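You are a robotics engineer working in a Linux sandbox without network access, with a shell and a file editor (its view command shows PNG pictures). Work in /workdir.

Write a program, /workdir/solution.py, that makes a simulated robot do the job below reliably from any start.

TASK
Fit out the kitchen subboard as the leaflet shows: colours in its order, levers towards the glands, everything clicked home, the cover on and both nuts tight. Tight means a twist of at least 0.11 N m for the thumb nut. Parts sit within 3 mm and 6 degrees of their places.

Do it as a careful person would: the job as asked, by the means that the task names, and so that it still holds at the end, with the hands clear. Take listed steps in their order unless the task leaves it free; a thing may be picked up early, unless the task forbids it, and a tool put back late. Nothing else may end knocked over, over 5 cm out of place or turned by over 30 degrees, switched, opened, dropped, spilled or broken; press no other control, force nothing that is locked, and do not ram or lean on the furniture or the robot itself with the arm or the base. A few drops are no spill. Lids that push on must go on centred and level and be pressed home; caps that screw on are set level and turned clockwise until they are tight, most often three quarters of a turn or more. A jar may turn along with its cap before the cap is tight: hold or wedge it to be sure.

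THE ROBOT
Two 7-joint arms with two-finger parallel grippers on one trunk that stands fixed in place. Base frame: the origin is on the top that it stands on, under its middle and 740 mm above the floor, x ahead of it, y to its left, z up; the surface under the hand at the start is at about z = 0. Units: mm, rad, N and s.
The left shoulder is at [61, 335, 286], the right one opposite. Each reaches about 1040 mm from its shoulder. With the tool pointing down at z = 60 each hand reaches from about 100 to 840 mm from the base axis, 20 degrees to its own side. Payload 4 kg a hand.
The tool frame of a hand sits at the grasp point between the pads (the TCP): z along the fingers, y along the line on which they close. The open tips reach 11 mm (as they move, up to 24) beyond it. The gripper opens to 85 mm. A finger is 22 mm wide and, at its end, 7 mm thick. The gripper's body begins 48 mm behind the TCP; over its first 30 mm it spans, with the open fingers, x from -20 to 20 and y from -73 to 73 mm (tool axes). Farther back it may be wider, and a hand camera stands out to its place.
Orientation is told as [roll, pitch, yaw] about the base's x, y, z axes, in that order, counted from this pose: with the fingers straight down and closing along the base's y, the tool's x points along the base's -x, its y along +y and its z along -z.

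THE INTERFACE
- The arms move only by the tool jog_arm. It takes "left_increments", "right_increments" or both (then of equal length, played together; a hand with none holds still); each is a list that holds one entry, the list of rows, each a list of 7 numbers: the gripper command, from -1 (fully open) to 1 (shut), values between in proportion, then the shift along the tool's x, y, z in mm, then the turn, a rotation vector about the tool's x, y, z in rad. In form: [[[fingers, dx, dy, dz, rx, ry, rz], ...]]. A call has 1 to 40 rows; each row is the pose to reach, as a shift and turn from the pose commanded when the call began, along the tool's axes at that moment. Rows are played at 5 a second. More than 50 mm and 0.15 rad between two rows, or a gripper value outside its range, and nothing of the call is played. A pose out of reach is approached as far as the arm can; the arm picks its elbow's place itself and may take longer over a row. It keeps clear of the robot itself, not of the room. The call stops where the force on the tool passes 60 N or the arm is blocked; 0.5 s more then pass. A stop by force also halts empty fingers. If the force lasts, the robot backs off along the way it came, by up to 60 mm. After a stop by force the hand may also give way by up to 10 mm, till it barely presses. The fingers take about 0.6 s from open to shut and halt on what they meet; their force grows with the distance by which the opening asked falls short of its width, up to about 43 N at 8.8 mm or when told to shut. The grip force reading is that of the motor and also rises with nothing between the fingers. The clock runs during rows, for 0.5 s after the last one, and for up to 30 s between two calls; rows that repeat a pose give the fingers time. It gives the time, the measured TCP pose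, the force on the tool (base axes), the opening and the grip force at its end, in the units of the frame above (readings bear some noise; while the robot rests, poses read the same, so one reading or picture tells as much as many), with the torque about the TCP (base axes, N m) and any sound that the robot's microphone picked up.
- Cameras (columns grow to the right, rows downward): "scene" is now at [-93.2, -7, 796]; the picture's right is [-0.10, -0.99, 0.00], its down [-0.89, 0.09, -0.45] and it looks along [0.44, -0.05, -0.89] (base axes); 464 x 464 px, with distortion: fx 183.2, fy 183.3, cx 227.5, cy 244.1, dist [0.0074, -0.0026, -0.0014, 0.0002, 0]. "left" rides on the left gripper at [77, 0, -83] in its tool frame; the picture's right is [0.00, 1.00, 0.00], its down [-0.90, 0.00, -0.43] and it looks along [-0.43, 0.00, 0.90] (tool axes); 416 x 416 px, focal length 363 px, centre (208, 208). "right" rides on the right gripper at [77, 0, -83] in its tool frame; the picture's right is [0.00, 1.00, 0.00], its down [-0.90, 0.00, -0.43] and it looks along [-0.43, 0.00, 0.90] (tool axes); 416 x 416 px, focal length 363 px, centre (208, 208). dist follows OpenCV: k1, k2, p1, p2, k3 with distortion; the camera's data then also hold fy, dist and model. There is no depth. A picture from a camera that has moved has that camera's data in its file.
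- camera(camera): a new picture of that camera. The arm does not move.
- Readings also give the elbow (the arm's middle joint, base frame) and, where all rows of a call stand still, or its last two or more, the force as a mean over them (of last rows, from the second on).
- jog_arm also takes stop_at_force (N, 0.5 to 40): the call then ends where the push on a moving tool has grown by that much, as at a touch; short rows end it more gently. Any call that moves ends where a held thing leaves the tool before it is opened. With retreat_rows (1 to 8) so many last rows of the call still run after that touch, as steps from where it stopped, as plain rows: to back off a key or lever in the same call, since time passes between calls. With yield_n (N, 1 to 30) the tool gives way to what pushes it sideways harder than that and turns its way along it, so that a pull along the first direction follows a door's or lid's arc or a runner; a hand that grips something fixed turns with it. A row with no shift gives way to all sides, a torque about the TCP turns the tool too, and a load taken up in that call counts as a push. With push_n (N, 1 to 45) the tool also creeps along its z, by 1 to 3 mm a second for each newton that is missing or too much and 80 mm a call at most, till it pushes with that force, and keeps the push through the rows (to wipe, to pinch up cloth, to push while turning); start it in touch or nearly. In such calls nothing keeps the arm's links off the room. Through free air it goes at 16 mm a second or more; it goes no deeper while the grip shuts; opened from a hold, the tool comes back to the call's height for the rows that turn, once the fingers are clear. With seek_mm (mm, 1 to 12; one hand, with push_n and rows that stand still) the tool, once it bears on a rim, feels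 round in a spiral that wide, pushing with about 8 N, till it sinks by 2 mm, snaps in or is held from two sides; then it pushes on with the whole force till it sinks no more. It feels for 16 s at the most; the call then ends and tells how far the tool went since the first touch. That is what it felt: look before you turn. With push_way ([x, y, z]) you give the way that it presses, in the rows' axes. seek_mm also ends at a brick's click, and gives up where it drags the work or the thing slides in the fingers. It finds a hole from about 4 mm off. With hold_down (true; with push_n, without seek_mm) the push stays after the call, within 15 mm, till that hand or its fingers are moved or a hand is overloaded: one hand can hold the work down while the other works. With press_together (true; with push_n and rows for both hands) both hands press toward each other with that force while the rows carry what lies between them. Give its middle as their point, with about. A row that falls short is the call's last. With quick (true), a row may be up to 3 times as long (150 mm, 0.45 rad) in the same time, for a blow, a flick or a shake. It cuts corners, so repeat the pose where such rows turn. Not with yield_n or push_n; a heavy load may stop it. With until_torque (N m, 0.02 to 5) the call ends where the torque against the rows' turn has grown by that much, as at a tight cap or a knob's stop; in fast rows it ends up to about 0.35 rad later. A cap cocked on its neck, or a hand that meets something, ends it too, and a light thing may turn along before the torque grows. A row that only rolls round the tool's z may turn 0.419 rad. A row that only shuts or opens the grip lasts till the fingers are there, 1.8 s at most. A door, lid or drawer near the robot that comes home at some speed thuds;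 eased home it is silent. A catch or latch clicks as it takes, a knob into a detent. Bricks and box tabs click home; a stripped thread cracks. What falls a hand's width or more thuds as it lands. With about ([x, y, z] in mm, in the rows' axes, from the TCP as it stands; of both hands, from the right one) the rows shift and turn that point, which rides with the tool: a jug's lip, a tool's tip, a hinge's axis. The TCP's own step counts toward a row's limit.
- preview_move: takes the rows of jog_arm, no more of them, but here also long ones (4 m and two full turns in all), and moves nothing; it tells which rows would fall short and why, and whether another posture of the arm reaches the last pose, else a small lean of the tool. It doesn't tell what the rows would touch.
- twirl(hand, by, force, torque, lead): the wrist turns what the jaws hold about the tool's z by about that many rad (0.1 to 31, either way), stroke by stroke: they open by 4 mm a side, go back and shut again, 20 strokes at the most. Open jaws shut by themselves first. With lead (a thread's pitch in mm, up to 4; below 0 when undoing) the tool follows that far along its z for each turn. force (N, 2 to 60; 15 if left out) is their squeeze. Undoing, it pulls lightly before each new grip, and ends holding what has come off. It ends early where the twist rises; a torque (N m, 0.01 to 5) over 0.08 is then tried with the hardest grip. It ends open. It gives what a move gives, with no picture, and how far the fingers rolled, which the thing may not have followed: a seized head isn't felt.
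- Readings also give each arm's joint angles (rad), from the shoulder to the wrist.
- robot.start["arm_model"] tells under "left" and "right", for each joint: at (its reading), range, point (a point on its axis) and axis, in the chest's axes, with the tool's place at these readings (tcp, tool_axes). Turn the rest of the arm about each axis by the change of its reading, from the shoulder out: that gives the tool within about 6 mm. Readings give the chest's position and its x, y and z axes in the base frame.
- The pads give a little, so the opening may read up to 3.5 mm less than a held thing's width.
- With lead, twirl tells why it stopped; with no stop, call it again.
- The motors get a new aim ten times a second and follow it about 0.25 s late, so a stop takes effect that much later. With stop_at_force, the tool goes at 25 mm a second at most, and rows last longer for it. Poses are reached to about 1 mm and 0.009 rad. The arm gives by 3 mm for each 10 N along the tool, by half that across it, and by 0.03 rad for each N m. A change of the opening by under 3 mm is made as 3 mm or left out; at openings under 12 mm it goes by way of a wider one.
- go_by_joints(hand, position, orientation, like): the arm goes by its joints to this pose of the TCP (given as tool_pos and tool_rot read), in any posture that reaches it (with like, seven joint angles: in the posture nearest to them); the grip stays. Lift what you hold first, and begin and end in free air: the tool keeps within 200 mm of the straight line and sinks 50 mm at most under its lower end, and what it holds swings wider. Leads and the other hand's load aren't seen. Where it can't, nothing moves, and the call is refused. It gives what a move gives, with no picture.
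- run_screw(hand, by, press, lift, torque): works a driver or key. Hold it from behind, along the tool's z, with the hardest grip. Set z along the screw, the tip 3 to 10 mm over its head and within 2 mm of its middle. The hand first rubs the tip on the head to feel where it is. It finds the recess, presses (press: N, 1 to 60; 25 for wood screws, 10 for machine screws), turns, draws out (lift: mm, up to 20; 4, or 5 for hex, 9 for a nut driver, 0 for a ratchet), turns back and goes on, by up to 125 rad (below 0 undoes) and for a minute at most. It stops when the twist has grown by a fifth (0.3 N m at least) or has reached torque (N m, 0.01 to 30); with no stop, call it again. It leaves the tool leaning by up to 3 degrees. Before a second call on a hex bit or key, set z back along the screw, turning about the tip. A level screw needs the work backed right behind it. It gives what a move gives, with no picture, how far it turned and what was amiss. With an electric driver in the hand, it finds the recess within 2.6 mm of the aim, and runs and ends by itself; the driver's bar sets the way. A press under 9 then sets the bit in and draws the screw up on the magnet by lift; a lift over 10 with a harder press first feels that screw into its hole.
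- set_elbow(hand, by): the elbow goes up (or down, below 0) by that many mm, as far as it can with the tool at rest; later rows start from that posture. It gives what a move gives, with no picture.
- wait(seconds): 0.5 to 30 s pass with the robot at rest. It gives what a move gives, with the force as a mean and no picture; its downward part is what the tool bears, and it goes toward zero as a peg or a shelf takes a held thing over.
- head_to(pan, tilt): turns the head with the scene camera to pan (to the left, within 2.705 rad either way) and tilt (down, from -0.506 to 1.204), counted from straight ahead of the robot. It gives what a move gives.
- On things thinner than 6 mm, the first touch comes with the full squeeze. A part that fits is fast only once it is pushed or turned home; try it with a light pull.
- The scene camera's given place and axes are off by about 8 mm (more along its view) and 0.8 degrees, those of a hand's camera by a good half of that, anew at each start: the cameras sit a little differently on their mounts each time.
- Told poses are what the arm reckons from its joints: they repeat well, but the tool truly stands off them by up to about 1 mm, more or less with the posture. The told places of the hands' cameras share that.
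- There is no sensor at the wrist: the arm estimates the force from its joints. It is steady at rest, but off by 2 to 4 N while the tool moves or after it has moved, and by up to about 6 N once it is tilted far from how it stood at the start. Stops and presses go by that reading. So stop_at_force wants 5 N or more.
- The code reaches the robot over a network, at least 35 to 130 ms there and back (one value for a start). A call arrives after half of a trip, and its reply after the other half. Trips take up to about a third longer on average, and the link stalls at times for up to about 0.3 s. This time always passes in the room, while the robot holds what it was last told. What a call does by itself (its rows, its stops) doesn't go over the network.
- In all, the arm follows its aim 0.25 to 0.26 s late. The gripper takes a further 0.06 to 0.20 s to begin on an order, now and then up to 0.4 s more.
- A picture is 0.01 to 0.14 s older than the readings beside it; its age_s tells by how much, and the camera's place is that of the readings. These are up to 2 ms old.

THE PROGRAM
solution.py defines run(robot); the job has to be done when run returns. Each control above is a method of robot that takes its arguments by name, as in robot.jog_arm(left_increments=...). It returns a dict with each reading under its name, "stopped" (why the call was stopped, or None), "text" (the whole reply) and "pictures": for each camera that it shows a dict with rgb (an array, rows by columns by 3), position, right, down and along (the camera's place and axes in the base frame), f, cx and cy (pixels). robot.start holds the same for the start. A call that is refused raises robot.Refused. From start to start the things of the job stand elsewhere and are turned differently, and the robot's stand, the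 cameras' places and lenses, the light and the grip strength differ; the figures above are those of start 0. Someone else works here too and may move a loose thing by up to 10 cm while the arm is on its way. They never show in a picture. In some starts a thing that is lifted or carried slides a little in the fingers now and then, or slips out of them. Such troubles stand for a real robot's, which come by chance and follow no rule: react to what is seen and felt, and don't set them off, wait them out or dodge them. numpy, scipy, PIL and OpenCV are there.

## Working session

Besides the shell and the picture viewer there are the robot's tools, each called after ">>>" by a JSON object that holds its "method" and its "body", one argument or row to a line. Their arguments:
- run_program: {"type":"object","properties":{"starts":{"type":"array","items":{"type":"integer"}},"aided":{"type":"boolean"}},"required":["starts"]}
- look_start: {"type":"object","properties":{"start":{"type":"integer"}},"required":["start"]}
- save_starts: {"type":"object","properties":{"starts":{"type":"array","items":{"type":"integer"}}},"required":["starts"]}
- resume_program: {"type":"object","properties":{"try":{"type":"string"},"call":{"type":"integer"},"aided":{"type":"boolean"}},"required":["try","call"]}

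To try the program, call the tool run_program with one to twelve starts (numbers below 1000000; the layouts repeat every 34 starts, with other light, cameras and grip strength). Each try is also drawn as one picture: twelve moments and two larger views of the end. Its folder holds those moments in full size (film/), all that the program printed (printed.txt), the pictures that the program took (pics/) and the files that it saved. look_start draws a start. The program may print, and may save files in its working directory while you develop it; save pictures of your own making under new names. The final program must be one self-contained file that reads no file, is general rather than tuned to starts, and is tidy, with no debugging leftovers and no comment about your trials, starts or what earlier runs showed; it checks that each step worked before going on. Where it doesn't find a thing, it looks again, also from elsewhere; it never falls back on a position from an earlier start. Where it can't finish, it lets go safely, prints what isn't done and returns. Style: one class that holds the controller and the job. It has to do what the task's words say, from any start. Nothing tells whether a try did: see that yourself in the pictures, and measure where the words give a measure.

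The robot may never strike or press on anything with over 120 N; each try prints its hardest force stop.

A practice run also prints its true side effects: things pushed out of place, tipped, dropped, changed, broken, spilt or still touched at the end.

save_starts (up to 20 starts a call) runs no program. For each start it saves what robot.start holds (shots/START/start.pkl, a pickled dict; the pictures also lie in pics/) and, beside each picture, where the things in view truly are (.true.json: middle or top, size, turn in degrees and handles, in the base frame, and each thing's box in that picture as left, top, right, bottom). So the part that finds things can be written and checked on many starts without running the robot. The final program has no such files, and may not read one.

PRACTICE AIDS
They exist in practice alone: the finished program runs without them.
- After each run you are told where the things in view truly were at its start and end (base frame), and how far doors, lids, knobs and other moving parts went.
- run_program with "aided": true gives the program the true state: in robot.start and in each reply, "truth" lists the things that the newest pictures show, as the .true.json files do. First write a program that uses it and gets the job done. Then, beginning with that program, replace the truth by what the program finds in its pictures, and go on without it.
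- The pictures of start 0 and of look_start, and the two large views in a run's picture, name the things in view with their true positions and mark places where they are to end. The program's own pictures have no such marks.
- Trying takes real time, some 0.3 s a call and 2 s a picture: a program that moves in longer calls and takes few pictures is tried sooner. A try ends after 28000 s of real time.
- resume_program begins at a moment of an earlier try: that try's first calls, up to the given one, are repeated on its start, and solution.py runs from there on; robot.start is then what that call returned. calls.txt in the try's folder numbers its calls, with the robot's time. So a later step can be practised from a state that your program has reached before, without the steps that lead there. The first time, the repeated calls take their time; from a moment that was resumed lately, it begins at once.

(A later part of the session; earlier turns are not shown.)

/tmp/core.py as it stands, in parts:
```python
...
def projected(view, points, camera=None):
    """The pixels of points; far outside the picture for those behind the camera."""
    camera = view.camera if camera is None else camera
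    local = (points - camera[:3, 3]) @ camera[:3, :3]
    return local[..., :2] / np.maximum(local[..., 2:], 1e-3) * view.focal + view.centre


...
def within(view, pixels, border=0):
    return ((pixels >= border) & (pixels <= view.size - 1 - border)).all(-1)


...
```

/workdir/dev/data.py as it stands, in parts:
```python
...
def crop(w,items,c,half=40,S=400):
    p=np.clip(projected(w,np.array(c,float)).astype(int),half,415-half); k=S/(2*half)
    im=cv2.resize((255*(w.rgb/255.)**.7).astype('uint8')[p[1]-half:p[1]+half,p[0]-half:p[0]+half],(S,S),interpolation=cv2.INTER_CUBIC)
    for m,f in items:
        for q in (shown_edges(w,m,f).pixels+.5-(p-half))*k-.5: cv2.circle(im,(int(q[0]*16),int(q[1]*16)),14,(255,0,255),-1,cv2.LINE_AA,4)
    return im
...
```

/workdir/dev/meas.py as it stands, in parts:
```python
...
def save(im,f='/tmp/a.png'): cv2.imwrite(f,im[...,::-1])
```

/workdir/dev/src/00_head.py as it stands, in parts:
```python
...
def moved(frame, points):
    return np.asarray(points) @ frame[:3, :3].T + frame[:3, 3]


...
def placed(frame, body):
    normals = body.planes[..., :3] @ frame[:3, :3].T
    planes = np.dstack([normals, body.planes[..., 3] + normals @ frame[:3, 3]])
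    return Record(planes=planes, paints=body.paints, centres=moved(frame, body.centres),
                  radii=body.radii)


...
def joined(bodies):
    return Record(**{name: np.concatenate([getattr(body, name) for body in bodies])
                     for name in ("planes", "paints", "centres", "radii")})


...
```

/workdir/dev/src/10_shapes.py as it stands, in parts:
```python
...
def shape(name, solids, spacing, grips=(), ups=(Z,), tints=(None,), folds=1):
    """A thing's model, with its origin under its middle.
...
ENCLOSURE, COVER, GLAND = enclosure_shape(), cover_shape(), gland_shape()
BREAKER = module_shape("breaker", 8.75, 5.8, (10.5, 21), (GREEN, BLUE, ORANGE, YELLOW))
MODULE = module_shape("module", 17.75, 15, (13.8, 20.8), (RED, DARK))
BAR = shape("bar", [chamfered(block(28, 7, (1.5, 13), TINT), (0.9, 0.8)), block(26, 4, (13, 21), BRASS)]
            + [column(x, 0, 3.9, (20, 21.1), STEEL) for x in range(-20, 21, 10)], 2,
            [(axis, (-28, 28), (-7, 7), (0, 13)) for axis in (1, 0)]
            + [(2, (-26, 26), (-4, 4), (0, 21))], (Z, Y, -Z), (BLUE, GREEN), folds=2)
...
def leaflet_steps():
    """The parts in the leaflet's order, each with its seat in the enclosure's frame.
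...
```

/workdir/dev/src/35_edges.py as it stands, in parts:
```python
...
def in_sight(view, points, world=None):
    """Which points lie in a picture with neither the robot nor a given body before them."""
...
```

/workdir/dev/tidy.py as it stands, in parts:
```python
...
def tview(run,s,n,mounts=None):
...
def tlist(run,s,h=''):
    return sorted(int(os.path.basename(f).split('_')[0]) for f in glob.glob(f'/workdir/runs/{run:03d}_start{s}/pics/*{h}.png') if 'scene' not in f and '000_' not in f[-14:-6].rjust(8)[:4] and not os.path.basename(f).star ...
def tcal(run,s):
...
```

View /tmp/e1.png

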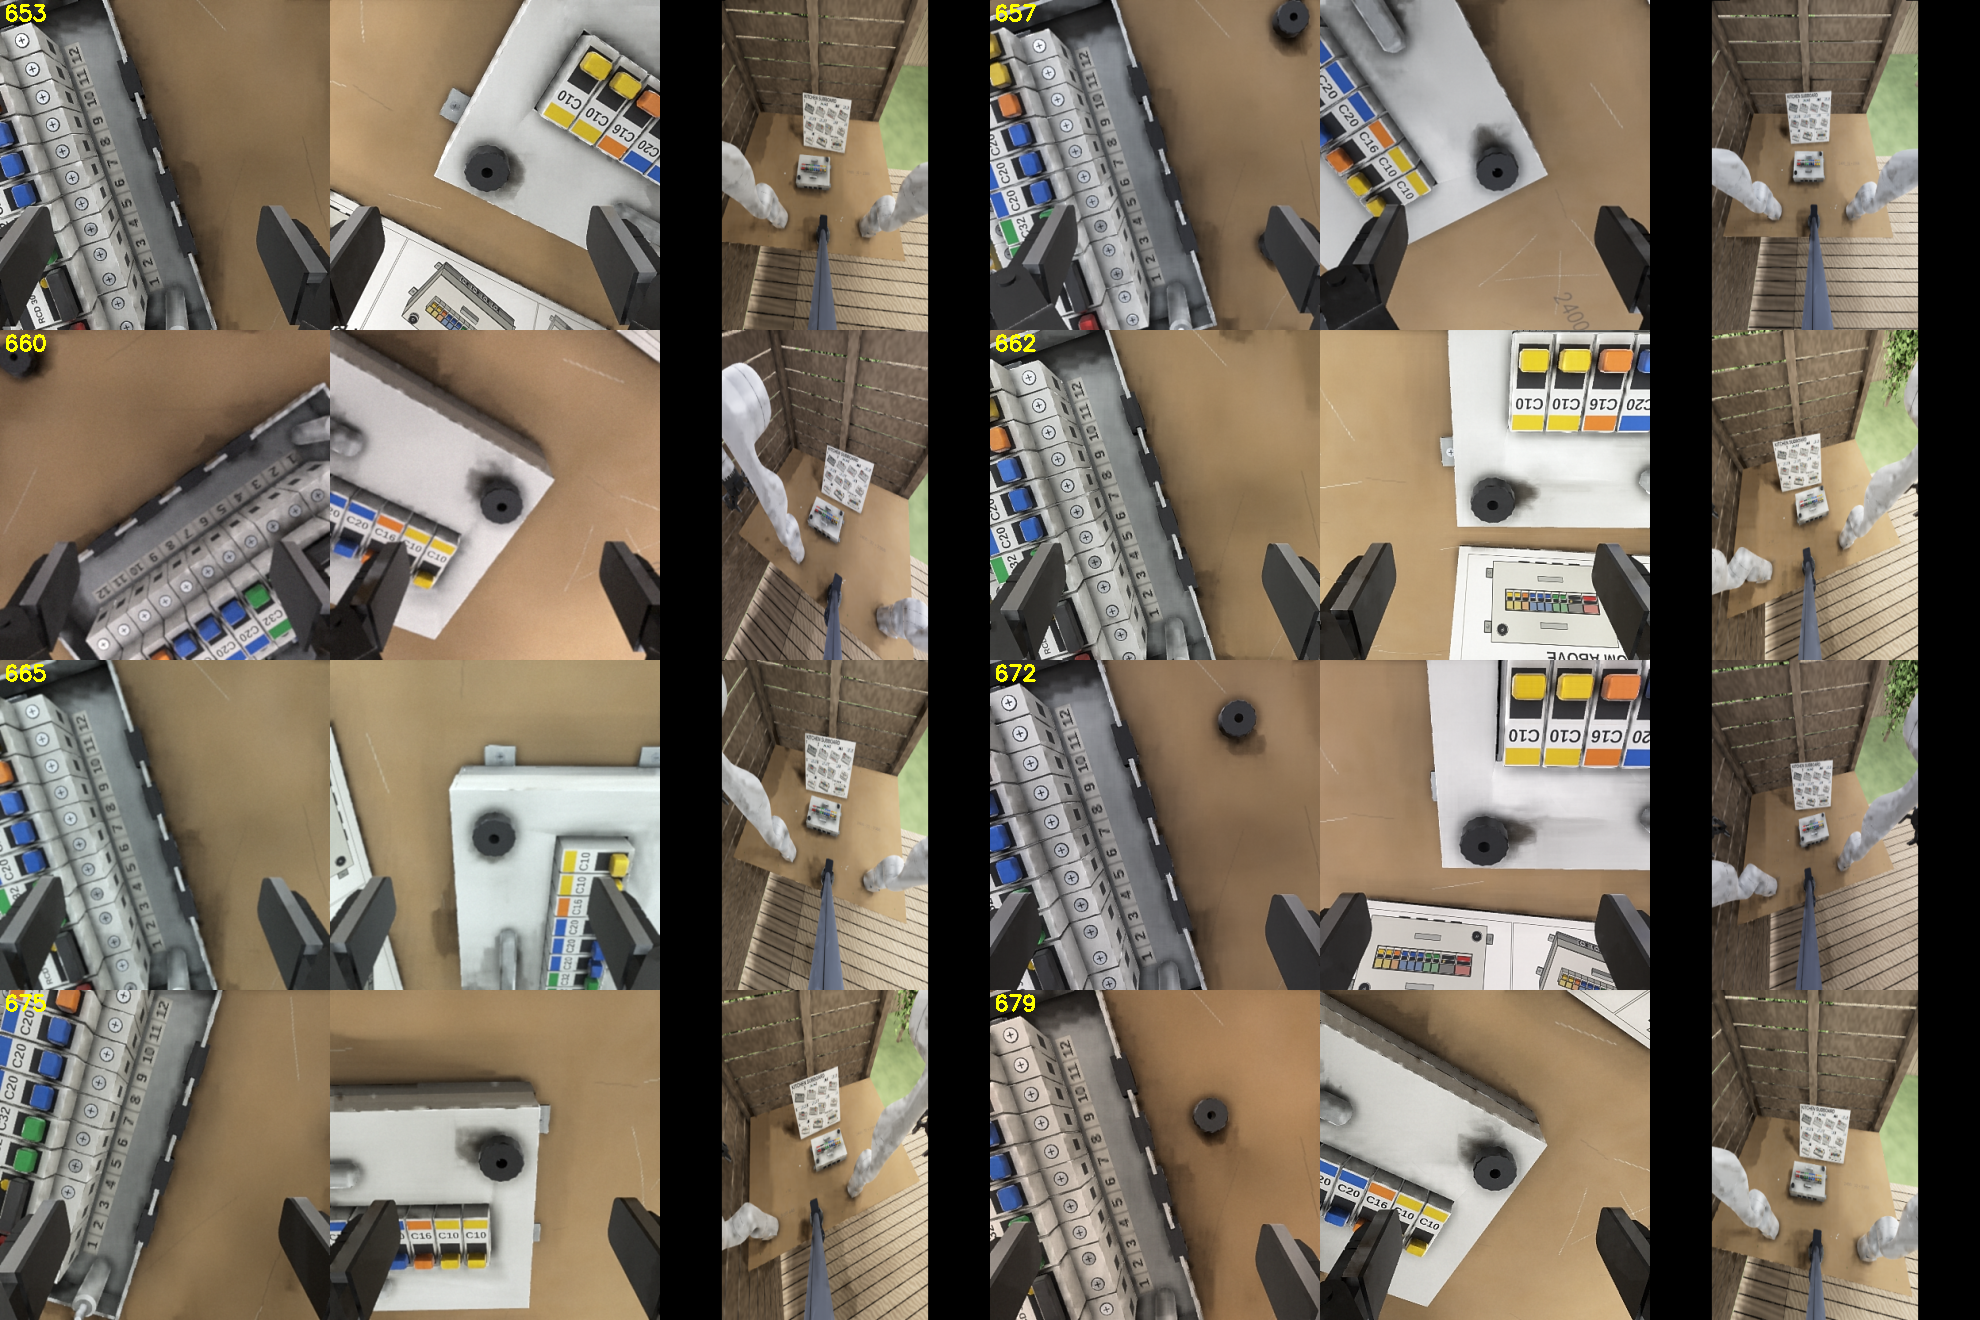

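View /tmp/e2.png

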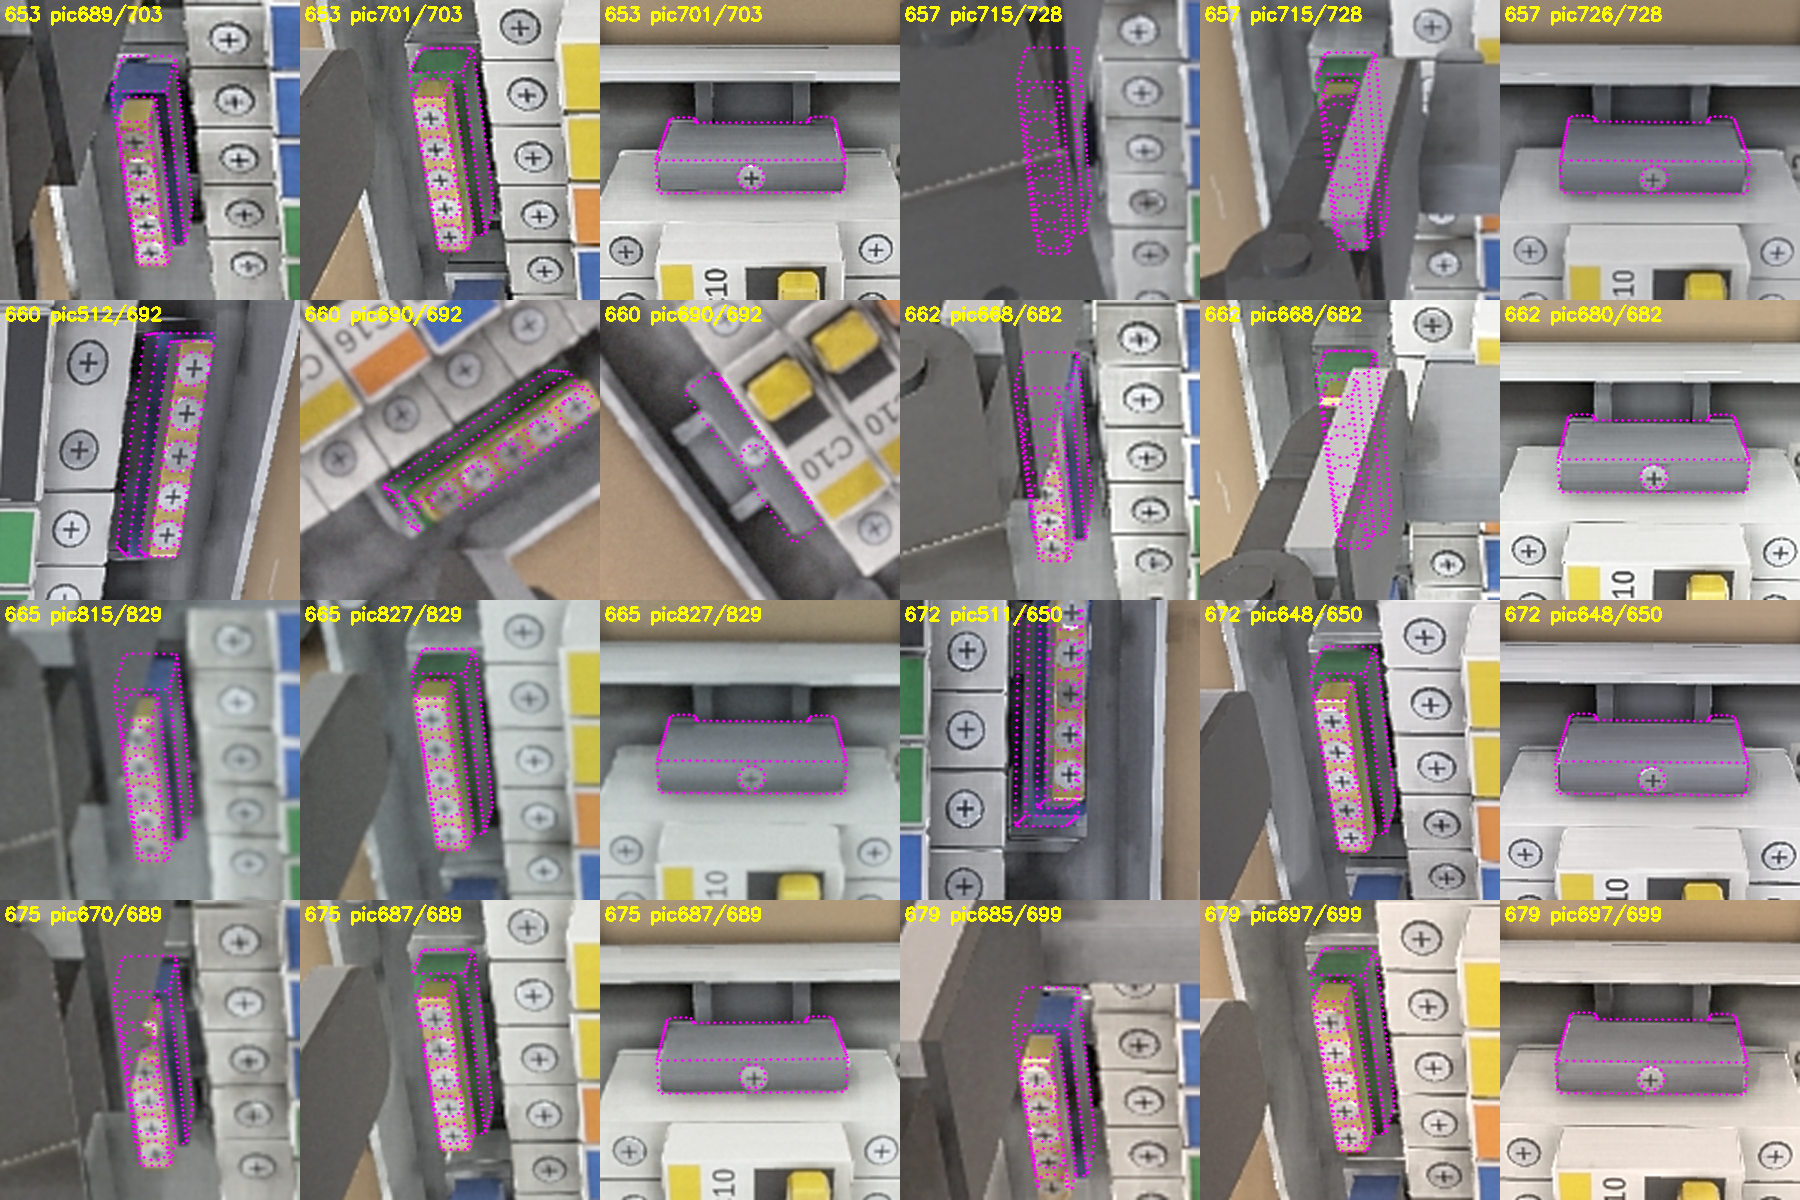

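```bash
cd /workdir; cat dev/endcheck.py; echo ------; cat dev/endcheck2.py; echo ------; ls runs/042_start653; for s in 653 657 660 662 665 672 675 679; do echo "== $s"; tail -n 25 runs/042_start$s/printed.txt; done
```

```text
exec(open('/workdir/dev/tidy.py').read())
run=int(sys.argv[1]); ims=[]
def flat(w,enc,z,x0,x1,y0,y1,k=1.6):
    xs,ys=np.arange(x0,x1,1/k),np.arange(y1,y0,-1/k)
    P=moved(enc,np.dstack([*np.meshgrid(xs,ys),np.full((len(ys),len(xs)),z)]))
    return cv2.remap((255*(w.rgb/255.)**.8).astype('uint8'),np.float32(projected(w,P)),None,cv2.INTER_CUBIC)
for s in map(int,sys.argv[2:]):
    m,e,l=tcal(run,s); enc=e['left']; L=tlist(run,s)
    g=np.mean([moved(enc@st.seat,GLAND.middle) for st in leaflet_steps() if st.shape is GLAND],0)
    d={}
    for n in L[::-1][:70]:
        w=tview(run,s,n,m); d[n]=np.linalg.norm(projected(w,g)-w.centre)
    pick=min(d,key=d.get); print(s,pick,round(d[pick]))
    last=cv2.resize(np.array(Image.open(sorted(glob.glob(f'/workdir/runs/{run:03d}_start{s}/film/*.png'))[-1]).convert('RGB')),(330,330),interpolation=cv2.INTER_AREA)
    row=[cv2.resize(tview(run,s,n,m).rgb,(330,330),interpolation=cv2.INTER_AREA) for n in (pick,L[-1])]+[last]
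    row=np.hstack(row); cv2.putText(row,f'{s}',(4,20),0,.7,(255,255,0),2); ims.append(row)
save(tiles(ims,2))
------
exec(open('/workdir/dev/tidy.py').read())
run=int(sys.argv[1]); ims=[]
for s in map(int,sys.argv[2:]):
    m,e,l=tcal(run,s); enc=e['left']; L=tlist(run,s); steps=leaflet_steps()
    g=np.mean([moved(enc@st.seat,GLAND.middle) for st in steps if st.shape is GLAND],0)
    V={n:tview(run,s,n,m) for n in L[::-1][:110]}
    pick=min(list(V)[:70],key=lambda n:np.linalg.norm(projected(V[n],g)-V[n].centre))
    world=joined([placed(enc,ENCLOSURE.body)]+[placed(enc@st.seat,st.shape.body) for st in steps if st.shape in (MODULE,BREAKER)])
    row=[]
    for st in [st for st in steps if st.shape in (BAR,BRACKET)]:
        fr=enc@st.seat; top=st.shape.outline[st.shape.outline[:,2]>st.shape.high[2]-1]; P=moved(fr,top)+Z
        c=moved(fr,st.shape.middle)
        cand=[n for n in V if n<=pick and in_sight(V[n],P,world).mean()>(.85 if st.shape is BAR else .45) and within(V[n],projected(V[n],c),30)]
        if cand:
            n=max(cand); w=V[n]; half=int(min(200,45*363/math.dist(w.camera[:3,3],c)))
            im=crop(w,[(st.shape,fr)],c,half,300); cv2.putText(im,f'{s} pic{n}/{pick}',(4,20),0,.6,(255,255,0),2)
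        else: im=np.zeros((300,300,3),'uint8')
        row.append(im)
    ims.append(np.hstack(row))
save(tiles(ims,2))
------
calls.txt
film
film.png
pics
printed.txt
solution.py
== 653
Trying again: the green bar slipped out.
Trying again: the end bracket slipped out.
Trying again: the cover slipped out.
== 657
Trying again: the green breaker slipped out.
Trying again: the blue breaker slipped out.
Trying again: the cover slipped out.
== 660
Trying again: the end bracket couldn't be taken as planned.
== 662
Trying again: the black module couldn't be taken as planned.
Trying again: the end bracket slipped out.
== 665
Trying again: the blue bar slipped out.
Trying again: the blue bar slipped out.
Trying again: the green breaker slipped out.
Trying again: the blue breaker slipped out.
Trying again: the thumb nut slipped out.
== 672
Trying again: the black module slipped out.
Trying again: the blue breaker slipped out.
Trying again: the blue breaker couldn't be taken as planned.
Trying again: the orange breaker slipped out.
== 675
Trying again: the green bar has slid in the fingers.
Trying again: the gland couldn't be taken as planned.
Trying again: the gland couldn't be taken as planned.
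Trying again: the fingers missed the gland.
Trying again: the end bracket couldn't be taken as planned.
== 679
Trying again: the fingers missed the blue bar.
Trying again: the green breaker couldn't be taken as planned.
```

```bash
cd /workdir/dev; export OMP_NUM_THREADS=1; cat > /tmp/barcheck.py <<'EOF'
exec(open('/workdir/dev/tidy.py').read())
run=42; ims=[]
for s in (657,662):
    m,e,l=tcal(run,s); enc=e['left']; L=tlist(run,s); steps=leaflet_steps()
    g=np.mean([moved(enc@st.seat,GLAND.middle) for st in steps if st.shape is GLAND],0)
    V={n:tview(run,s,n,m) for n in L[::-1][:110]}
    pick=min(list(V)[:70],key=lambda n:np.linalg.norm(projected(V[n],g)-V[n].centre))
    world=joined([placed(enc,ENCLOSURE.body)]+[placed(enc@st.seat,st.shape.body) for st in steps if st.shape in (MODULE,BREAKER)])
    for st in [st for st in steps if st.shape is BAR]:
        fr=enc@st.seat; top=st.shape.outline[st.shape.outline[:,2]>st.shape.high[2]-1]; P=moved(fr,top)+Z
        c=moved(fr,st.shape.middle)
        cand=sorted([n for n in V if n<=pick and in_sight(V[n],P,world).mean()>.5 and within(V[n],projected(V[n],c),10)],reverse=True)
        print(s,pick,cand)
        row=[]
        for n in cand[:8]:
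            w=V[n]; half=int(min(200,45*363/math.dist(w.camera[:3,3],c)))
            im=crop(w,[(st.shape,fr)],c,half,240); cv2.putText(im,f'{s} pic{n}/{pick}',(4,20),0,.6,(255,255,0),2); row.append(im)
        while len(row)<8: row.append(np.zeros((240,240,3),'uint8'))
        ims.append(np.hstack(row))
save(np.vstack(ims))
EOF
python3 /tmp/barcheck.py; cp /tmp/a.png /tmp/e3.png
```

```text
657 728 [726, 715, 683, 673, 670, 660, 647, 610, 598, 596, 587, 554, 543, 541, 531, 521, 519, 512, 510, 501, 498, 483, 472, 470, 460, 397, 382, 347, 332, 302, 291]
657 728 [726, 715, 683, 673, 670, 660, 647, 637, 626, 624, 610, 596, 587, 554, 543, 541, 531, 519, 510, 498, 483, 472, 470, 460, 397, 384, 382, 332]
662 682 [680, 668, 624, 620, 618, 571, 481, 468, 460, 458, 446, 444, 434, 424, 422, 408, 395, 385, 372, 370, 335, 321, 318]
662 682 [680, 668, 620, 618, 569, 557, 555, 546, 537, 535, 525, 515, 513, 504, 492, 490, 481, 470, 468, 458, 444, 434, 422, 408, 397, 395]
```

View /tmp/e3.png

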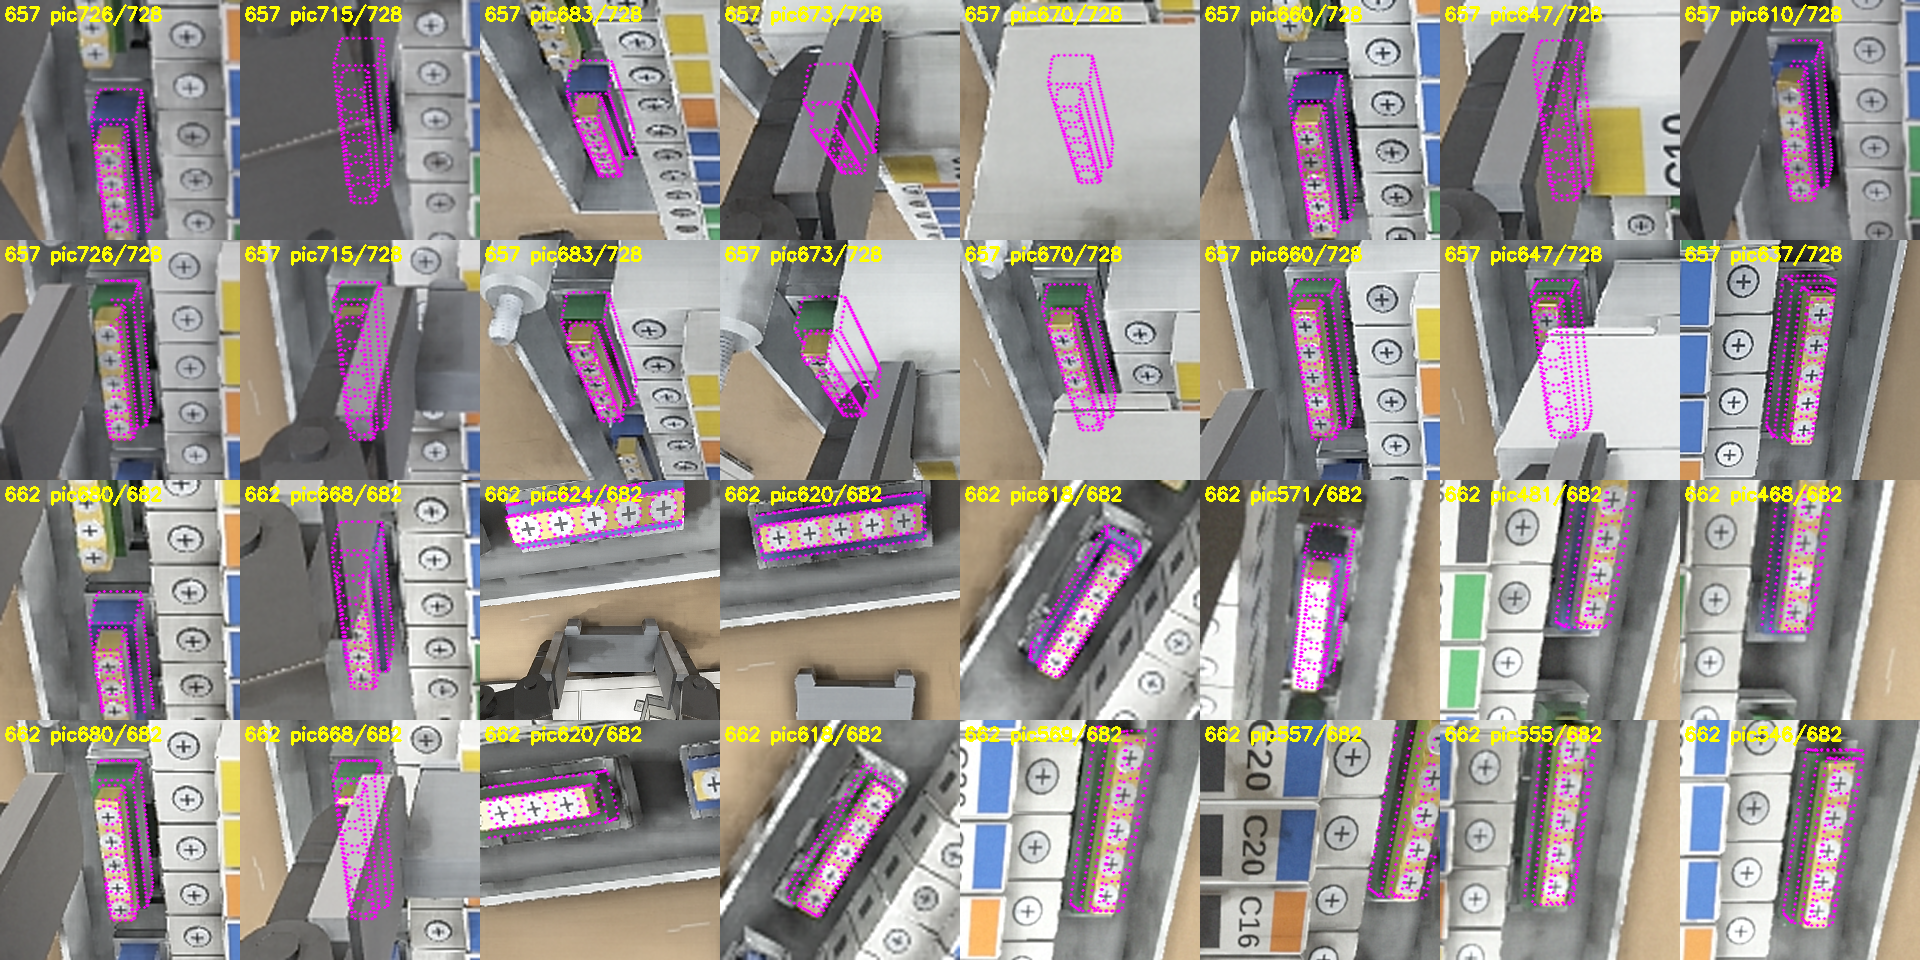

